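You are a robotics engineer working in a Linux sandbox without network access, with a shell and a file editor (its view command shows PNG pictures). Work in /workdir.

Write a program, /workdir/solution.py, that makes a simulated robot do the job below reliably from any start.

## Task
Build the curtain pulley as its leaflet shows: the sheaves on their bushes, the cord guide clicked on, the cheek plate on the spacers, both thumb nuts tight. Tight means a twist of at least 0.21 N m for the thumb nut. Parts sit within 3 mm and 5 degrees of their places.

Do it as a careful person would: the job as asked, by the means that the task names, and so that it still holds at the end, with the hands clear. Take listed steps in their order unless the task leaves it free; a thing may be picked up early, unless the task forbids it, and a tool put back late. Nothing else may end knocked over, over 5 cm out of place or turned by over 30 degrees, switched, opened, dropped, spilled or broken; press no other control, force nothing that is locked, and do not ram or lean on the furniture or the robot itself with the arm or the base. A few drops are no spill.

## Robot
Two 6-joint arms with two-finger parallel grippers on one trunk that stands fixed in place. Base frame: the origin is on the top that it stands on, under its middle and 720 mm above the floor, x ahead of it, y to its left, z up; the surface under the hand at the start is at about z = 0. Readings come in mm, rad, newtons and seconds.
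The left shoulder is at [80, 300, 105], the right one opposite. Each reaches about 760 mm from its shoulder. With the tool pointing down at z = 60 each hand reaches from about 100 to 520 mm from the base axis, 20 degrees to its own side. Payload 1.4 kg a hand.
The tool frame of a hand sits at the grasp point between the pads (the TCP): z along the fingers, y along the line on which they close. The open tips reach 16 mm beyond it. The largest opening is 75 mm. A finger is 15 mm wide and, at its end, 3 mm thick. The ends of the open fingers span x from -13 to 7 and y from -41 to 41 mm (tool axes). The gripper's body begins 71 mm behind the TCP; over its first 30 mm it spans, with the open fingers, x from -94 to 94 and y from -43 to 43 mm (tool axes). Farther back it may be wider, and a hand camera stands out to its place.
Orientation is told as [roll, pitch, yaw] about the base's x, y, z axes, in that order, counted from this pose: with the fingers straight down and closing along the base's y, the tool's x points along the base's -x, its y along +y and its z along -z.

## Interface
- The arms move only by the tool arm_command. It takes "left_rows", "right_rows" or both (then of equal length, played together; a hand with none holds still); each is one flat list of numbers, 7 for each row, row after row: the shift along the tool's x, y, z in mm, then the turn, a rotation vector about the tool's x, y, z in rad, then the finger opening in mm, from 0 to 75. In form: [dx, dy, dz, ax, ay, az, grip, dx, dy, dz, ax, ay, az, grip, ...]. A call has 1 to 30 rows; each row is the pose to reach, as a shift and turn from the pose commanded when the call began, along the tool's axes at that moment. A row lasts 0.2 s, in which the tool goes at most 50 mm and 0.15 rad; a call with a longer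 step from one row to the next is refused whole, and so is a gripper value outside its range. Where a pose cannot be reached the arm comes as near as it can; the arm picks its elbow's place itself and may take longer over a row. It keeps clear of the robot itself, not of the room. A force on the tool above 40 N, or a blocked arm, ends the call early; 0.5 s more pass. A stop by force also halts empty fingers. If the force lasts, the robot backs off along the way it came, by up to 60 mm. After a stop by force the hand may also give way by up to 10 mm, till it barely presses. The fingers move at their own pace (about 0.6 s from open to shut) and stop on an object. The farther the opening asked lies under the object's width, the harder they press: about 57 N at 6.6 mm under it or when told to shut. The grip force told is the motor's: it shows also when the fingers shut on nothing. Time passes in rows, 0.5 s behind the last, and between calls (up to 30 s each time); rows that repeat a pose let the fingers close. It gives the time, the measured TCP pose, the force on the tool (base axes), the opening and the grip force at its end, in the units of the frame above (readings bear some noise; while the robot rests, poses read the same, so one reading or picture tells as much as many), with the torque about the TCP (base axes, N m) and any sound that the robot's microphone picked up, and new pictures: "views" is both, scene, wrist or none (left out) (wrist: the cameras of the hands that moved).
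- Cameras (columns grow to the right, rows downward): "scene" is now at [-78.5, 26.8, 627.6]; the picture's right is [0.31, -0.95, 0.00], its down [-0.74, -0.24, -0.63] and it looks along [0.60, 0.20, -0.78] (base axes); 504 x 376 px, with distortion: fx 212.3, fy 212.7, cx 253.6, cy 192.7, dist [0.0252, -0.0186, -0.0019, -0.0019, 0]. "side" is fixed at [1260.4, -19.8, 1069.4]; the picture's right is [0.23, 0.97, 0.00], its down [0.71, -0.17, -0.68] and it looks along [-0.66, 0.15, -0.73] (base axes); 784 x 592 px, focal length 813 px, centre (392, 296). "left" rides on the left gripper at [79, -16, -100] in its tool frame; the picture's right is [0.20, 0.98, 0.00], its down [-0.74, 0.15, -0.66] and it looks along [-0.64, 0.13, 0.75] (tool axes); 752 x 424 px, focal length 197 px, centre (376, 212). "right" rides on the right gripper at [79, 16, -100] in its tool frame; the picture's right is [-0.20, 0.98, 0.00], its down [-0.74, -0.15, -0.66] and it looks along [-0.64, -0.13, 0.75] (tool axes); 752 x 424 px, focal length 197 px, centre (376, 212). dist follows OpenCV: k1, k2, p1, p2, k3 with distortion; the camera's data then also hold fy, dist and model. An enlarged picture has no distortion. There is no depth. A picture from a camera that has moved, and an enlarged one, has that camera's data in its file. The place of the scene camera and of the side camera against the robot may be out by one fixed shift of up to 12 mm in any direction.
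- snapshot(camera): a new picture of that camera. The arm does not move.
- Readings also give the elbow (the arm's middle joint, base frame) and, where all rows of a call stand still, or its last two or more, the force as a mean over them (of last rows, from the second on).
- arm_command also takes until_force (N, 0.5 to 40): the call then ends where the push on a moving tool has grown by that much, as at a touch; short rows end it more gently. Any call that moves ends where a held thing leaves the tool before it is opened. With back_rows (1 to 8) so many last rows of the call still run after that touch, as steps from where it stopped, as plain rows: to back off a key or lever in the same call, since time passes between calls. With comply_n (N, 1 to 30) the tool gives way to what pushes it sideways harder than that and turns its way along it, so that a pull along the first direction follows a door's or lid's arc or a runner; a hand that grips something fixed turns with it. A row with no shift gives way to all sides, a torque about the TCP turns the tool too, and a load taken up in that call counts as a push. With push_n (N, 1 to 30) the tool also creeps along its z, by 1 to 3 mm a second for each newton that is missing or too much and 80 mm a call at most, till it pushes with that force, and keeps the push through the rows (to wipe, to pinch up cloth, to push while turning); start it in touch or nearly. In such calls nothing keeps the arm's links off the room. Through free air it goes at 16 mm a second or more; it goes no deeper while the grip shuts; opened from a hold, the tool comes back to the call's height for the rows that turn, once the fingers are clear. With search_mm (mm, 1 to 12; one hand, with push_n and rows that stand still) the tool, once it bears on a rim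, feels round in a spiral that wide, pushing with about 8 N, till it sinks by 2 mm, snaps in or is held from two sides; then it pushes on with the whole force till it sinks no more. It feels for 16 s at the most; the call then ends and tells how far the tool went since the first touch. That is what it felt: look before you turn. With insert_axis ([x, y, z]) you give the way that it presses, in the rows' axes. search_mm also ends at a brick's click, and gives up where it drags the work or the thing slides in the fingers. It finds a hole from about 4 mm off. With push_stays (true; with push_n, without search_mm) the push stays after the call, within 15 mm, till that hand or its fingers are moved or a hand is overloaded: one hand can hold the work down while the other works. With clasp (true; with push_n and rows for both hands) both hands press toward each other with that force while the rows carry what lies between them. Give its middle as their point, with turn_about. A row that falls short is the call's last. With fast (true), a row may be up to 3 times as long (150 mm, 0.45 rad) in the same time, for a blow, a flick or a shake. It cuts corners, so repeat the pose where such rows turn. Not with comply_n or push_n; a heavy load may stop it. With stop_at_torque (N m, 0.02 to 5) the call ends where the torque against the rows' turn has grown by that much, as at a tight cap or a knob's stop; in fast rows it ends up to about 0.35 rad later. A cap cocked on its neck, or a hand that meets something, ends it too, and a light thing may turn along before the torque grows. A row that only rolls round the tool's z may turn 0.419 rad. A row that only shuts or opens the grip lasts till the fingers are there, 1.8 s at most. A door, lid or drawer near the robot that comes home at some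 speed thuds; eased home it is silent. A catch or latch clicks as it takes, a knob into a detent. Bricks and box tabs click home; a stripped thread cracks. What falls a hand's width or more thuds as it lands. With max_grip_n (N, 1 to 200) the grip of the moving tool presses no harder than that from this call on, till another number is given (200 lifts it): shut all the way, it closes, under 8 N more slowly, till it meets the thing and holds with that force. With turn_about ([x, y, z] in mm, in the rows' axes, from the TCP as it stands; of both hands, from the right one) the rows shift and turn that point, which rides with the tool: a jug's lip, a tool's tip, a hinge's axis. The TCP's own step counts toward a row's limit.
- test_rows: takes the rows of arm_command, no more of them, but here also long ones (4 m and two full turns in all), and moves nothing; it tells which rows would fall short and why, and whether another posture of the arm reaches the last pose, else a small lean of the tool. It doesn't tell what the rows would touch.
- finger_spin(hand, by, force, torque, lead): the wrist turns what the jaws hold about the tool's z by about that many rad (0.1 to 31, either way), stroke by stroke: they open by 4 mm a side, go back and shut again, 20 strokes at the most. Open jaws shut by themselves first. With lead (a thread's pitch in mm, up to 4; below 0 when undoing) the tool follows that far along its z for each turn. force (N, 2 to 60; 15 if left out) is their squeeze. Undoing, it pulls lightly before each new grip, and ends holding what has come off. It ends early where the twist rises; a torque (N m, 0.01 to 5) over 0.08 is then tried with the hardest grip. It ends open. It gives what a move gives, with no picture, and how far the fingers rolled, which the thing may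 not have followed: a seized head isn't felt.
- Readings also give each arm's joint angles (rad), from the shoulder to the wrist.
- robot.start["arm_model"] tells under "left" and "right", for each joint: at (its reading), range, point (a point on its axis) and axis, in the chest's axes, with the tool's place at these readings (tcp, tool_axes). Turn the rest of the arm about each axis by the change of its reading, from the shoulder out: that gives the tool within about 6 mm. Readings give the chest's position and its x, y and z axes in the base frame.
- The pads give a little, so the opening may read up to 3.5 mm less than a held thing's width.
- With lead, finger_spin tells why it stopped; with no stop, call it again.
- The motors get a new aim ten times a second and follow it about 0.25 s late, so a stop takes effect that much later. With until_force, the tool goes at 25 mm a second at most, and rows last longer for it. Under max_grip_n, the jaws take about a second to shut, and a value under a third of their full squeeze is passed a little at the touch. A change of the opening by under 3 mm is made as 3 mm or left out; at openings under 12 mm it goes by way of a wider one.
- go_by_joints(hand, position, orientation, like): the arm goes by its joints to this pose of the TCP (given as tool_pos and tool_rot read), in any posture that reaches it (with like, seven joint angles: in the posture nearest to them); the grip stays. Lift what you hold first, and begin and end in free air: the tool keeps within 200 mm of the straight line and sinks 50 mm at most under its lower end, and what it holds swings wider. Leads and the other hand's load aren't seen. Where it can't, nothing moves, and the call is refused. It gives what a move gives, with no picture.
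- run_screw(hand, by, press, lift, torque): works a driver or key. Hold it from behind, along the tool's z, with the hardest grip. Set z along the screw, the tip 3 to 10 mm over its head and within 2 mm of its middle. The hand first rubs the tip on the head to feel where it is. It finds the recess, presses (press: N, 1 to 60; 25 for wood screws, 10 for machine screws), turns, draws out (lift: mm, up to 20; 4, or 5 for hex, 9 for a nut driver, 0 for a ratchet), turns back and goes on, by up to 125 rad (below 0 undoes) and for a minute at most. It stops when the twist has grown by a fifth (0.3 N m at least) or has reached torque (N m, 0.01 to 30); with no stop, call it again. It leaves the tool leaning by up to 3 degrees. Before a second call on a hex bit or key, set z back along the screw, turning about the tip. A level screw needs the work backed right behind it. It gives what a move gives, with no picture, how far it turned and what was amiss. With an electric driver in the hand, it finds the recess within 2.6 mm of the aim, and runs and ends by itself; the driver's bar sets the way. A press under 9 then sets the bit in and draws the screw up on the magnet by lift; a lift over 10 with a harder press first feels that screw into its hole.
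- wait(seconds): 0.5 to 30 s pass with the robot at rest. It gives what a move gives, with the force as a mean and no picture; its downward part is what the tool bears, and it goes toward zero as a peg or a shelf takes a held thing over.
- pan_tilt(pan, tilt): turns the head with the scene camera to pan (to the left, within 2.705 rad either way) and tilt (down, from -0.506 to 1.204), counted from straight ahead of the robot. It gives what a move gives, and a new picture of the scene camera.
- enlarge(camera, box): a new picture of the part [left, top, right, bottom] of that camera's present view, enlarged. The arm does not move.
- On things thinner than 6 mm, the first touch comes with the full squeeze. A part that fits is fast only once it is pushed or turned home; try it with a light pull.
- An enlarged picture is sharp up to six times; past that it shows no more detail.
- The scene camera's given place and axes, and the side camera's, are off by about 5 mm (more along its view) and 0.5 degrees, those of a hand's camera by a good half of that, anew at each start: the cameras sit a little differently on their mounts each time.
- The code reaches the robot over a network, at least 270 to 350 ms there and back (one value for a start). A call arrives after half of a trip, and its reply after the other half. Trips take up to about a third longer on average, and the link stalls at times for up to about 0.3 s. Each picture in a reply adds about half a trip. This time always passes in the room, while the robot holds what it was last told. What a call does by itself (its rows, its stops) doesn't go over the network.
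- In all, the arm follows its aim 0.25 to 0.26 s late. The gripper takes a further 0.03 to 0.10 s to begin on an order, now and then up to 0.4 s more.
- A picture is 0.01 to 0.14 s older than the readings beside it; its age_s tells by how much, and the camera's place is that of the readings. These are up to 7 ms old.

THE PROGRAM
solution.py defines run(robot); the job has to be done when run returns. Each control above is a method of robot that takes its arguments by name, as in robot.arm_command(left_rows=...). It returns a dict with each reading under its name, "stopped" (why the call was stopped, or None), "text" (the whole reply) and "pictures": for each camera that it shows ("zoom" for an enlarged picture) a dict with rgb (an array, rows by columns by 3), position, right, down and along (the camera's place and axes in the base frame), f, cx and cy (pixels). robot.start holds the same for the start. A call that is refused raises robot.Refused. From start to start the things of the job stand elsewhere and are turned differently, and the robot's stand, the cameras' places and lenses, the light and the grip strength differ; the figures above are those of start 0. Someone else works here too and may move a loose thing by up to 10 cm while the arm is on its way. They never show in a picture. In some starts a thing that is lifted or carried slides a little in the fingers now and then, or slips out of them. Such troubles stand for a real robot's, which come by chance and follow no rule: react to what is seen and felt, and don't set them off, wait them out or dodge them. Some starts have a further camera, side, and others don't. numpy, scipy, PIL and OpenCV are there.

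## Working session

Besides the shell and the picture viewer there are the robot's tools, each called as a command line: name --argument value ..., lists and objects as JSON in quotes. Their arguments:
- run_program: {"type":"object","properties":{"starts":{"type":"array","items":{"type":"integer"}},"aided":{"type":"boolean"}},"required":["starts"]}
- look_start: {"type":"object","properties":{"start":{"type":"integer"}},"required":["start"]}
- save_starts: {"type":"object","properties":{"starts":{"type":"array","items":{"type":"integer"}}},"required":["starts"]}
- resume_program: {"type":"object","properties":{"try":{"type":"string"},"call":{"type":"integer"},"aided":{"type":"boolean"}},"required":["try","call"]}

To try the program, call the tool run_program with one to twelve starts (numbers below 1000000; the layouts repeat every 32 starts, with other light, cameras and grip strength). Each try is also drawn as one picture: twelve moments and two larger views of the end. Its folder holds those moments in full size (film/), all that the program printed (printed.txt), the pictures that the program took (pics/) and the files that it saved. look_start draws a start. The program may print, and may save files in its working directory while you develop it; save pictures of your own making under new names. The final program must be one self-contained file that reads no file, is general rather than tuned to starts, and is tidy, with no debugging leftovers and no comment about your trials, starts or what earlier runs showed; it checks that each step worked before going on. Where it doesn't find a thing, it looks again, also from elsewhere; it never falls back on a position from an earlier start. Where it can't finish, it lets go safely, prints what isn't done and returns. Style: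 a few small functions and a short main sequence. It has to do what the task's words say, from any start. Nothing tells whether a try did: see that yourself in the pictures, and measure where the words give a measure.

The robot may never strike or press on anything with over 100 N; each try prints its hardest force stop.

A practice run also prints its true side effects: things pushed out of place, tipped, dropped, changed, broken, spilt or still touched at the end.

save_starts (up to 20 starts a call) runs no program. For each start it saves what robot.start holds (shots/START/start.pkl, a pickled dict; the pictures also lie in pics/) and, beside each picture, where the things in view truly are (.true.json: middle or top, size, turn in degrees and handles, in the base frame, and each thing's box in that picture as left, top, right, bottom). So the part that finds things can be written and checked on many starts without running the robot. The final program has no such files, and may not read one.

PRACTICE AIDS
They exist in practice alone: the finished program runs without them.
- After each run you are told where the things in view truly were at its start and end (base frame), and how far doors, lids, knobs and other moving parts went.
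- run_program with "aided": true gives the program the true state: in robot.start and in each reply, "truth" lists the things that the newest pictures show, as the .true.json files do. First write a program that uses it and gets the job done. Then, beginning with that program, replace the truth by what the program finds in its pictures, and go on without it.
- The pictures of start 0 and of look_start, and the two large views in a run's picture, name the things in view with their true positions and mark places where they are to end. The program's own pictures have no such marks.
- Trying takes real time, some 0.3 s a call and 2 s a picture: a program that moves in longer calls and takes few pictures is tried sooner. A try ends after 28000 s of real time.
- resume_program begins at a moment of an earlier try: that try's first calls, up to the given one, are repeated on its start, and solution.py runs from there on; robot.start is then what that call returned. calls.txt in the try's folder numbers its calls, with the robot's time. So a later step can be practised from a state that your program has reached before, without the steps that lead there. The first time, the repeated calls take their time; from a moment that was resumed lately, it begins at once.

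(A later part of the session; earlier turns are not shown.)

```bash
cd /workdir; ls; ls src dev; wc -l src/*; ls runs/067_start265 | head -40
```

```text
dev
pics
runs
shots
solution.py
src
src_031
src_033
src_034
src_040
src_051
src_052
src_053
src_059
src_066
src_old
start0
dev:
ba.py
build.py
cal1.pkl
cal1.py
cal2.py
cal3.pkl
cal3.py
col.py
ed.py
env.py
ff.pkl
ff2.pkl
fing2.py
fing3.py
geo2.py
geo3.py
geo4.py
geo5.py
geo6.py
geo_frame.py
layouts.png
layouts.py
load.py
mk.sh
mos.py
s.png
s2.png
sheet.py
t63.py
t_9.py
t_body.py
t_bush.py
t_ck.py
t_col.py
t_dist.py
t_err.py
t_fall.py
t_find.py
t_fing.py
t_guide.py
t_guide2.py
t_guide3.py
t_guide4.py
t_hold.py
t_k.py
t_kin.py
t_l9.py
t_l9b.py
t_l9c.py
t_l9d.py
t_l9e.py
t_leaf.py
t_leaf2.py
t_leaf3.py
t_leaf4.py
t_lf2.py
t_lf67.py
t_ly.py
t_ly2.py
t_mos.py
t_nudge.py
t_one.py
t_peek.py
t_pl.py
t_pl2.py
t_pl3.py
t_plan.py
t_probe.py
t_probe2.py
t_probe3.py
t_probe4.py
t_probe5.py
t_probe6.py
t_probe7.py
t_push.py
t_push2.py
t_q2.py
t_r53.py
t_r53b.py
t_reach.py
t_rise.py
t_route.py
t_steps.py
t_surv.py
t_tmp.py
t_tq.py
tp.sh
tr.sh
ts.sh

src:
a_base.py
b_kin.py
c_vision.py
d_things.py
e_find.py
f_arm.py
g_plan.py
h_work.py
i_hands.py
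w_main.py
x_collect.py
x_collect2.py
x_collect3.py
x_devarm.py
x_far.py
x_jit.py
x_log.py
x_main1.py
x_main2.py
x_osc.py
x_probe.py
x_stiff.py
x_survey.py
x_t1.py
x_t2.py
x_t3.py
x_t4.py
    65 src/a_base.py
    36 src/b_kin.py
   228 src/c_vision.py
    95 src/d_things.py
   163 src/e_find.py
   146 src/f_arm.py
   240 src/g_plan.py
   203 src/h_work.py
   370 src/i_hands.py
    67 src/w_main.py
    28 src/x_collect.py
    36 src/x_collect2.py
    21 src/x_collect3.py
    44 src/x_devarm.py
    10 src/x_far.py
    22 src/x_jit.py
   133 src/x_log.py
    21 src/x_main1.py
    33 src/x_main2.py
    36 src/x_osc.py
    19 src/x_probe.py
    21 src/x_stiff.py
    21 src/x_survey.py
    38 src/x_t1.py
    26 src/x_t2.py
    28 src/x_t3.py
    23 src/x_t4.py
  2173 total
calls.txt
film
film.png
n_right.png
n_scene.png
n_scene2.png
n_side.png
pics
printed.txt
solution.py
```

```bash
cd /workdir; cat src/a_base.py src/b_kin.py src/c_vision.py src/d_things.py
```

```text
import collections
import contextlib
import copy
import functools
import itertools

import cv2
import numpy as np
from scipy.optimize import least_squares
from scipy.spatial import ConvexHull
from scipy.spatial.transform import Rotation

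EX, EY, EZ = np.eye(3)
DOWN = np.diag([-1.0, 1.0, -1.0])
RANDOM = np.random.default_rng(0)


def turn(vector):
    return cv2.Rodrigues(np.asarray(vector, float))[0]


def turn_of(matrix):
    return Rotation.from_matrix(matrix[:3, :3]).as_rotvec()


def pose(place=(0, 0, 0), axes=np.eye(3)):
    T = np.eye(4)
    T[:3, :3], T[:3, 3] = axes, place
    return T


def inv(T):
    return pose(-T[:3, :3].T @ T[:3, 3], T[:3, :3].T)


def apply(T, points):
    return np.asarray(points, float) @ T[:3, :3].T + T[:3, 3]


def shifted(T, shift):
    return pose(T[:3, 3] + shift, T[:3, :3])


def norm(v):
    return np.linalg.norm(v, axis=-1)


def unit(v):
    return v / np.maximum(norm(v), 1e-9)[..., None]


def blend(A, B, s):
    return pose(A[:3, 3] + s * (B[:3, 3] - A[:3, 3]), A[:3, :3] @ turn(s * turn_of(inv(A) @ B)))


def yawed(angle, place=(0, 0, 0)):
    return pose(place, turn(EZ * angle))


def heading(T):
    return np.arctan2(T[1, 0], T[0, 0])


def levelled(T, z=0):
    return yawed(heading(T), (*T[:2, 3], z))


SHOULDER, UPPER, FORE, FORE_BEND, WRIST, HAND, CRANK = (20.0, 105.0), 264.0, 252.2, 0.240, 73.9, 166.4, 44.2
LIMITS = np.array([[-2.5, 2.5], [-1.53, 2.05], [0.3, 3.05], [-1.53, 1.53], [-1.53, 1.53], [-2.05, 2.05]])
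AXES, STIFFNESS = (EZ, EY, EY, EY, EX, EZ), np.array([80, 80, 80, 20, 20, 20]) * 1000.0


def links(side, q):
    """Poses of the six links and, last, of the tool, for joint angles in this program's own convention."""
    steps = [((60, 300 * side, 0), EZ * q[0]), ((SHOULDER[0], 0, SHOULDER[1]), EY * q[1]),
             ((0, 0, UPPER), EY * (q[2] - FORE_BEND)), ((0, 0, FORE), EY * (q[3] + FORE_BEND)),
             ((0, 0, WRIST), EX * q[4]), ((0, 0, 0), EZ * q[5]), ((CRANK, 0, HAND), (0, 0, 0))]
    chain = [np.eye(4)]
    for place, vector in steps:
        chain.append(chain[-1] @ pose(place, turn(vector)))
    return chain[1:]


def joints(side, T):
    """Joint angles that put the tool at T; beyond the arm's length, those of the stretched arm."""
    w = apply(T, (-CRANK, 0, -HAND)) - (60, 300 * side, 0)
    yaw = np.arctan2(w[1], w[0])
    R = turn(-EZ * yaw) @ T[:3, :3]
    pitch, lean = np.arctan2(R[0, 2], R[2, 2]) % (2 * np.pi), -np.arcsin(np.clip(R[1, 2], -1, 1))
    roll = np.arctan2(R[1, 0], R[1, 1])
    x, z = np.hypot(w[0], w[1]) - SHOULDER[0] - WRIST * np.sin(pitch), w[2] - SHOULDER[1] - WRIST * np.cos(pitch)
    cosine = (x * x + z * z - UPPER ** 2 - FORE ** 2) / (2 * UPPER * FORE)
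    bend = np.arccos(np.clip(cosine, -1, 1))
    shoulder = np.arctan2(x, z) - np.arctan2(FORE * np.sin(bend), UPPER + FORE * np.cos(bend))
    return np.array([yaw, shoulder, bend + FORE_BEND, pitch - shoulder - bend - FORE_BEND, lean, roll])


def give(side, q, force):
    """How far the soft joints have to be told beyond q for the tool to push with a force."""
    *chain, tool = links(side, q)
    return np.array([L[:3, :3] @ axis @ np.cross(tool[:3, 3] - L[:3, 3], force) for L, axis in zip(chain, AXES)]) / STIFFNESS


class Shape:
    """A rigid thing: turned bodies along its z, boxes, drawn lines such as rims, and rods and hulls without edges."""

    def __init__(self, turned=(), boxes=(), lines=(), rods=(), hulls=(), step=1.5):
        self.rods, self.sides, lines = list(rods), [], list(lines)
        hulls = list(hulls) + [corners(*box) for box in boxes]
        self.hulls = [np.unique(ConvexHull(hull).equations.round(6), axis=0) for hull in hulls]
        for (x, y), profile in turned:
            lines += [circle((x, y, z), r) for r, z in profile]
            for (r0, z0), (r1, z1) in zip(profile, profile[1:]):
                if z1 > z0:
                    self.rods.append((x, y, min(r0, r1), z0, z1))
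                if z1 > z0 and r0 == r1:
                    self.sides += [(x, y, z, r0) for z in np.arange(z0 + step / 2, z1, step)]
        for (x0, y0, z0), (x1, y1, z1) in boxes:
            ring = [(x0, y0), (x1, y0), (x1, y1), (x0, y1), (x0, y0)]
            lines += [[(x, y, z) for x, y in ring] for z in (z0, z1)]
            lines += [[(x, y, z0), (x, y, z1)] for x, y in ring[:4]]
        points, ways = [], []
        for line in lines:
            for a, b in zip(np.array(line, float), np.array(line, float)[1:]):
                n = int(norm(b - a) / (2 * step)) + 1
                points += [a + (b - a) * (k + 0.5) / n for k in range(n)]
                ways += [unit(b - a)] * n
        self.points, self.ways, self.sides = np.reshape(points, (-1, 3)), np.reshape(ways, (-1, 3)), np.reshape(self.sides, (-1, 4))
        self.radius = max(norm(p) for p in itertools.chain(points, *hulls, [(x, y, z) for x, y, _, _, z in self.rods]))

    def joined(self, other, place):
        """This shape with another one that is set at a place on it."""
        both, (x, y, z) = copy.copy(self), place
        both.points, both.ways = np.vstack([self.points, other.points + place]), np.vstack([self.ways, other.ways])
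        both.sides = np.vstack([self.sides, other.sides + (x, y, z, 0)])
        both.rods = self.rods + [np.add(rod, (x, y, 0, z, z)) for rod in other.rods]
        both.hulls = self.hulls + [faces @ inv(pose(place)) for faces in other.hulls]
        return both

    def edges(self, eye):
        """Points and directions of all edges, with the limbs of the round bodies as seen from eye."""
        toward = eye[:2] - self.sides[:, :2]
        angle, spread = np.arctan2(toward[:, 1], toward[:, 0]), np.arccos(np.minimum(self.sides[:, 3] / norm(toward), 1))
        limbs = [self.sides[:, :3] + self.sides[:, 3:] * np.c_[np.cos(a), np.sin(a), 0 * a]
                 for a in (angle + spread, angle - spread)]
        return np.vstack([self.points] + limbs), np.vstack([self.ways, np.tile(EZ, (2 * len(angle), 1))])

    def hides(self, points, eye, grow=-0.12):
        """Which points lie behind or within this shape, seen from eye."""
        ray = eye - points
        ray[np.abs(ray) < 1e-6] = 1e-6
        hidden = np.zeros(len(points), bool)
        for faces in self.hulls:
            rate = ray @ faces[:, :3].T + 1e-9
            cut = (grow - points @ faces[:, :3].T - faces[:, 3]) / rate
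            hidden |= np.where(rate < 0, cut, 0).max(1, initial=0) < np.where(rate > 0, cut, 1).min(1, initial=1)
        flat = (ray[:, :2] ** 2).sum(1)
        for x, y, r, z0, z1 in self.rods:
            a, b = (z0 - grow - points[:, 2]) / ray[:, 2], (z1 + grow - points[:, 2]) / ray[:, 2]
            first, last = np.maximum(np.minimum(a, b), 0), np.minimum(np.maximum(a, b), 1)
            off = points[:, :2] - (x, y)
            nearest = np.clip(-(off * ray[:, :2]).sum(1) / flat, first, last)
            hidden |= (first < last) & (norm(off + nearest[:, None] * ray[:, :2]) < r + grow)
        return hidden

    def distance(self, points):
        """How far each point lies outside this shape, at least."""
        x, y, r, z0, z1 = np.reshape(self.rods, (-1, 5, 1)).transpose(1, 0, 2)
        rods = np.maximum(np.hypot(points[:, 0] - x, points[:, 1] - y) - r, np.maximum(z0 - points[:, 2], points[:, 2] - z1))
        return np.vstack([rods] + [(points @ faces[:, :3].T + faces[:, 3]).max(1) for faces in self.hulls]).min(0)


def corners(low, high):
    return list(itertools.product(*zip(low, high)))


def circle(centre, radius, u=EX, v=EY):
    n = int(np.clip(radius * 4, 24, 80))
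    angle = np.linspace(0, 2 * np.pi, n + 1)[:, None]
    return np.array(centre) + (u * np.cos(angle) + v * np.sin(angle)) * radius / np.cos(np.pi / n)


class View:
    """A picture without distortion and the pose of its camera."""

    def __init__(self, picture, camera=None):
        self.rgb, self.f, self.centre = picture["rgb"], picture["f"], np.array([picture["cx"], picture["cy"]]) - 0.5
        self.told = pose(picture["position"], np.c_[picture["right"], picture["down"], picture["along"]])
        self.camera = self.told if camera is None else camera
        self.image = cv2.GaussianBlur(np.sqrt(self.rgb.astype(np.float32) + 8) * 22, (0, 0), 0.7)
        self.size = np.array(self.rgb.shape[1::-1])

    def around(self, place, radius):
        """The part of the picture that shows a ball around a place."""
        middle, half = self.project(place), radius * self.f / max(apply(inv(self.camera), place)[2], 20) * 1.3 + 12
        low = np.clip(middle - half, 0, self.size - 24).astype(int)
        high = np.clip(middle + half, low + 24, self.size).astype(int)
        part = copy.copy(self)
        part.rgb, part.image = self.rgb[low[1]:high[1], low[0]:high[0]], self.image[low[1]:high[1], low[0]:high[0]]
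        part.centre, part.size = self.centre - low, high - low
        return part

    def project(self, points):
        p = apply(inv(self.camera), points)
        return p[..., :2] / np.maximum(p[..., 2:], 1e-3) * self.f + self.centre

    def ray(self, pixels):
        p = (np.asarray(pixels, float) - self.centre) / self.f
        return np.concatenate([p, np.ones_like(p[..., :1])], -1) @ self.camera[:3, :3].T

    def on_level(self, pixels, z):
        ray = self.ray(pixels)
        return self.camera[:3, 3] + ray * (z - self.camera[2, 3]) / ray[..., 2:]

    def within(self, pixels, border=2):
        return np.all((pixels > border) & (pixels < self.size - 1 - border), -1)

    def sample(self, pixels, image=None):
        p = np.asarray(pixels, np.float32).reshape(len(pixels), -1, 2)
        values = cv2.remap(self.image if image is None else image, p, None, cv2.INTER_LINEAR, None, cv2.BORDER_REPLICATE)
        return values.reshape(np.shape(pixels)[:-1] + (-1,))

    def outline(self, shape, T, others=()):
        """The edge points of a shape at T that this view shows: their places, pixels and normals in the picture."""
        eye = self.camera[:3, 3]
        points, ways = shape.edges(apply(inv(T), eye))
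        seen = ~shape.hides(points, apply(inv(T), eye))
        points, ways = apply(T, points[seen]), ways[seen] @ T[:3, :3].T
        seen = self.within(self.project(points))
        for other, U in others:
            seen &= ~other.hides(apply(inv(U), points), apply(inv(U), eye), 0.3)
        pixels = self.project(points[seen])
        way = unit(self.project(points[seen] + 0.1 * ways[seen]) - pixels)
        return points[seen], pixels, np.c_[-way[:, 1], way[:, 0]]

    def edge_offsets(self, pixels, normals, reach):
        """How far along each normal the likeliest edge lies, and how clear it is from 0 to 1."""
        step = max(0.5, reach / 16)
        offsets = np.arange(-reach - 2 * step, reach + 2.1 * step, step)
        line = pixels[:, None] + offsets[:, None] * normals[:, None]
        way = np.c_[normals[:, 1], -normals[:, 0]][:, None]
        profile = sum(self.sample(line + s * way) for s in (-1.5, 0, 1.5)) / 3
        slope = norm(profile[:, 2:] - profile[:, :-2]) / (2 * step) / np.sqrt(3)
        before, here, after = slope[:, :-2], slope[:, 1:-1], slope[:, 2:]
        clear = here / (here + 6) * (here >= before) * (here > after)
        k = np.argmax(clear * np.exp(-0.7 * (offsets[2:-2] / reach) ** 2), 1)
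        before, here, after, clear = (a[np.arange(len(k)), k] for a in (before, here, after, clear))
        between = 0.5 * (before - after) / np.minimum(before - 2 * here + after, -1e-6)
        return offsets[2:-2][k] + np.clip(between, -1, 1) * step, clear


def refine(views, shape, T, spread, others=(), reach=4.0, axes=np.eye(3)):
    """Fit a shape to the edges in the views. Returns its pose and the share of its outline that lies on edges.

    spread: how far the pose may lie from T, as three shifts and three turns in the given axes.
    """
    prior, scaled = T, np.kron(np.eye(2), T[:3, :3].T @ axes) / spread
    stiff = scaled @ scaled.T
    for shrink in (1, 1, 0.6, 0.35, 0.2, 0.1, 0, 0):
        rows, gaps, weights, widths = [], [], [], []
        for view in views:
            points, pixels, normals = view.outline(shape, T, others)
            if len(points) < 8:
                continue
            scale = view.f / norm(points - view.camera[:3, 3]).mean()
            width = max(2.0, reach * shrink * scale)
            gap, clear = view.edge_offsets(pixels, normals, width)
            slope = np.stack([((view.project(points + 0.01 * axis) - pixels) * normals).sum(1) * 100
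                              for axis in T[:3, :3].T], 1)
            rows.append(np.c_[slope, np.cross(apply(inv(T), points), slope)])
            gaps.append(gap)
            weights.append(clear)
            widths.append(np.full(len(gap), width))
        if not rows:
            return T, 0.0
        J, gap, clear, width = (np.concatenate(a) for a in (rows, gaps, weights, widths))
        back = inv(T) @ prior
        change = np.zeros(6)
        for narrow in (0.6, 0.4, 0.3, 0.3):
            weight = clear ** 2 / (1 + ((gap - J @ change) / (narrow * width)) ** 2) ** 2 / (0.5 * width) ** 2
            pull = J.T @ (gap * weight) + stiff @ np.r_[back[:3, 3], turn_of(back)]
            change = np.linalg.solve(J.T @ (J * weight[:, None]) + stiff, pull)
        T = T @ pose(change[:3], turn(change[3:]))
    return T, float(np.mean((np.abs(gap - J @ change) < 1.2) * np.minimum(clear * 2, 1)))


def edge_maps(view, shrink):
    """How clear an edge is at each place of the shrunken picture, for each of twelve directions of its normal."""
    small = cv2.GaussianBlur(cv2.resize(view.image, None, fx=1 / shrink, fy=1 / shrink, interpolation=cv2.INTER_AREA), (0, 0), 0.6)
    gx, gy = cv2.Sobel(small, -1, 1, 0) / 8, cv2.Sobel(small, -1, 0, 1) / 8
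    xx, yy, xy = (gx * gx).mean(2), (gy * gy).mean(2), (gx * gy).mean(2)
    strength, angle = np.sqrt(xx + yy), 0.5 * np.arctan2(2 * xy, xx - yy)
    maps = []
    for k in range(12):
        clear = strength / (strength + 8) * np.cos(angle - k * np.pi / 12) ** 8
        maps.append(cv2.GaussianBlur(clear - cv2.blur(clear, (7, 7)) * 0.7, (0, 0), 0.7).astype(np.float32))
    return maps


def seek(view, shape, guesses, radius, others=(), level=False, keep=3):
    """The poses, best first, at which a shape's outline matches the picture within radius of the guesses.

    The shape is shifted across the line of sight, or with level, at its height.
    """
    eye, start = view.camera[:3, 3], guesses[0][:3, 3]
    scale = view.f / max(apply(inv(view.camera), start)[2], 20)
    extent = np.ptp(shape.points, axis=0).max()
    shrink = max(1.0, scale * max(0.6, extent / 150))
    maps, reach = edge_maps(view, shrink), int(radius * scale / shrink) + 1
    maps = [np.pad(m, reach + 1) for m in maps]
    falloff = 1 - 0.25 * (np.mgrid[-reach:reach + 1, -reach:reach + 1] ** 2).sum(0) / reach ** 2
    found = []
    for T in guesses:
        _, pixels, normals = view.outline(shape, T, others)
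        if len(pixels) < 12:
            continue
        every = len(pixels) // 250 + 1
        cells = np.rint((pixels[::every] + 0.5) / shrink - 0.5).astype(int) + 1
        kinds = np.rint(np.arctan2(normals[::every, 1], normals[::every, 0]) * 12 / np.pi).astype(int) % 12
        score = sum(maps[k][v:v + 2 * reach + 1, u:u + 2 * reach + 1] for k, (u, v) in zip(kinds, cells))
        score = score * falloff / len(cells)
        for _ in range(keep):
            v, u = np.unravel_index(np.argmax(score), score.shape)
            middle = apply(T, shape.points.mean(0))
            pixel = view.project(middle) + (np.array([u, v]) - reach) * shrink
            place = view.on_level(pixel, middle[2]) if level else eye + unit(view.ray(pixel)) * norm(middle - eye)
            found.append((score[v, u], shifted(T, place - middle)))
            score[max(v - 3, 0):v + 4, max(u - 3, 0):u + 4] = -1
    return [T for _, T in sorted(found, key=lambda f: -f[0])[:keep]]


def star(z):
    angle = np.linspace(0, 2 * np.pi, 73)
    radius = 13.87 + 1.71 * np.cos(6 * angle)
    return np.c_[radius * np.cos(angle), radius * np.sin(angle), np.full(73, z)]


def resting(height, *ways, about=EY):
    """The ways in which a part may rest, each given by its tilt in degrees, its middle's height, its width and tips."""
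    return [Rest(pose((0, 0, z), turn(about * np.radians(tilt))) @ pose((0, 0, -height / 2)), width, tips)
            for tilt, z, width, tips in ways]


# width: what the fingers meet; tips: how far over the ground the fingertips hold it.
Rest = collections.namedtuple("Rest", "T width tips")
# period: the turn about its z after which a part looks the same, 0 if round; rests: the upright one first.
Kind = collections.namedtuple("Kind", "name shape colour size period rests")
# place: where the part's underside ends up on the frame; entry: the height at which it meets its pins.
Seat = collections.namedtuple("Seat", "kind place entry")

STUDS, AXLES, PEGS, DECK, BATTENS = 92.0, 41.0, (42.0, -53.0), 8.0, 16.0
THREAD, PITCH, TIGHT = 8.5, 1.25, 0.4  # mm of thread under a nut that is dropped on, mm a turn, and N m to turn it to
FRAME = Shape(
    [((s * x, y), [(r, DECK), (r, top - bevel), (r - 1, top)]) for s in (-1, 1)
     for x, y, r, top, bevel in ((STUDS, 0, 4, 58, 2), (AXLES, 0, 5, 40, 1), (*PEGS, 3, 22, 1))],
    [((-109.7, -67.8, 2), (109.7, 66, 7.8)), ((-109.7, 60.1, 7.8), (109.7, 66, 41.6))])
LEAN = pose(axes=turn(EX * np.radians(62)))
LEAFLET = Shape(
    lines=[apply(LEAN, [(u, v, 0) for u, v in outline + outline[:1]]) for outline in (
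        [(-210, 3), (210, 3), (210, 300), (-210, 300)], [(45, 13), (157, 13), (157, 83), (45, 83)],
        [(-124, 91), (-44, 66), (-44, 50), (-68, 14), (-159, 43), (-130, 70)])],
    hulls=[[(x, y, z) for x in (-210, 210) for y, z in ((0, 0), (141, 265), (146, 265), (5, 0))],
           [(x, y, z) for x in (-140, 140) for y, z in ((5, 0), (112, 200), (193, 0))],
           corners((-210, 5, 0), (210, 193, 3))], step=3)
BEHIND = Shape(hulls=[corners((-600, 280, 0), (600, 900, 270))])  # out of sight behind the leaflet: to be kept out of
REST = Shape(boxes=[((x, -27.5, 0), (x + 17.5, 27.5, BATTENS)) for x in (-77.5, 60)])
MAST = Shape(rods=[(0, 0, 45, 0, 110), (0, 0, 22, 110, 250)])
SHEAVE = Shape([((0, 0), [(28.5, 0.55), (28.5, 3.45)]), ((0, 0), [(28.5, 14.5), (28.5, 17.4), (27.9, 18)])],
               lines=[circle((0, 0, 18), 10.35)], rods=[(0, 0, 22, 1, 17)], step=0.8)
BUSH = Kind("bush", Shape([((0, 0), [(13, 0.5), (13, 2.5), (12.5, 3)]), ((0, 0), [(9, 3), (9, 23.4), (8.4, 24)])],
                          lines=[circle((0, 0, z), r) for r, z in ((5.5, 0.5), (5.5, 23.4), (6.1, 24))], step=0.6),
            "bronze", (26, 18, 24), 0, resting(24, (0, 12, 18, 8), (101, 11, 18, 3), (180, 12, 26, 12)))
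RED = Kind("red sheave", SHEAVE, "red", (57, 57, 18), 0, resting(18, (0, 9, 57, 0.5)))
WHITE = RED._replace(name="white sheave", colour="pale")
SPACER = Kind("spacer", Shape([((0, 0), [(8.45, 0), (9, 0.6), (9, 23.4), (8.45, 24)])],
                              lines=[circle((0, 0, z), 5.05) for z in (0, 24)], step=0.6),
              "grey", (18, 18, 24), 0, resting(24, (0, 12, 18, 7), (90, 9, 18, 3)))
GUIDE = Kind("cord guide", Shape(
    boxes=[((-52, -8.9, 0.1), (52, 8.9, 21.9))],
    lines=[circle((x, y, 11), 4.1, EX, EZ) for x in (-13, 13) for y in (-8.9, 8.9)]
    + [circle((x, 0, z), 3.6) for x in (-PEGS[0], PEGS[0]) for z in (0.1, 21.9)], step=0.8),
    "blue", (104, 18, 22), np.pi, resting(22, (0, 11, 18, 10), (90, 9, 22, 9), about=EX))
PLATE = Kind("cheek plate", Shape(
    boxes=[((-110, -18.9, 0), (110, 18.9, 6))],
    lines=[circle((s * x, 0, z), r) for s in (-1, 1) for x, r in ((AXLES, 6), (STUDS, 4.95)) for z in (0, 6)]),
    "pale", (220, 38, 6), np.pi, resting(6, (0, 3, 38, -4)))
NUT = Kind("thumb nut", Shape([((0, 0), [(8.5, 0.2), (8.5, 6)])], lines=[star(6.4), star(17.6)]
                              + [circle((0, 0, z), 4.7) for z in (0.2, 17.6)], rods=[(0, 0, 13.2, 6.4, 17.6)], step=0.6),
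           "yellow", (31, 28, 18), np.pi / 3, resting(18, (0, 9, 30, 4), (90, 14.5, 30, 5), (180, 9, 30, 2)))
STEPS = ([Seat(BUSH, (x, 0, DECK), 40) for x in (-AXLES, AXLES)]
         + [Seat(kind, (x, 0, 11), 32) for kind, x in ((RED, -AXLES), (WHITE, AXLES))]
         + [Seat(SPACER, (x, 0, DECK), 58) for x in (-STUDS, STUDS)]
         + [Seat(GUIDE, (0, PEGS[1], DECK), 22), Seat(PLATE, (0, 0, 32), 58)]
         + [Seat(NUT, (x, 0, 38), 58) for x in (-STUDS, STUDS)])


class Failure(Exception):
    """A step did not work out."""


class Thing:
    """A loose part in one of its rests, at the place and heading of a pose. Its stance is the ground under it."""

    def __init__(self, kind, rest, T, ground=0):
        self.kind, self.rest, self.upright = kind, rest, abs(rest.T[2, 2]) > 0.99
        angle = np.subtract(*(np.arctan2(U[1, 0 if self.upright else 2], U[0, 0 if self.upright else 2]) for U in (T, rest.T)))
        self.stance = yawed(angle, (*middle_of(kind, T)[:2], ground))
        self.T = self.stance @ rest.T
        self.middle = middle_of(kind, self.T)


def middle_of(kind, T):
    return apply(T, EZ * kind.size[2] / 2)


def is_bar(kind):
    return kind.period == np.pi


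def variants(kind, T):
    """The poses that may pass for T at a glance: a nut with its lobes turned, or the plate slid on by a hole."""
    if kind is PLATE:
        return [T @ pose(EX * x) for x in (0, 2 * AXLES, -2 * AXLES, STUDS - AXLES, AXLES - STUDS)]
    return [T @ yawed(a) for a in np.linspace(0, kind.period, 8, endpoint=False)] if kind is NUT else [T]
```

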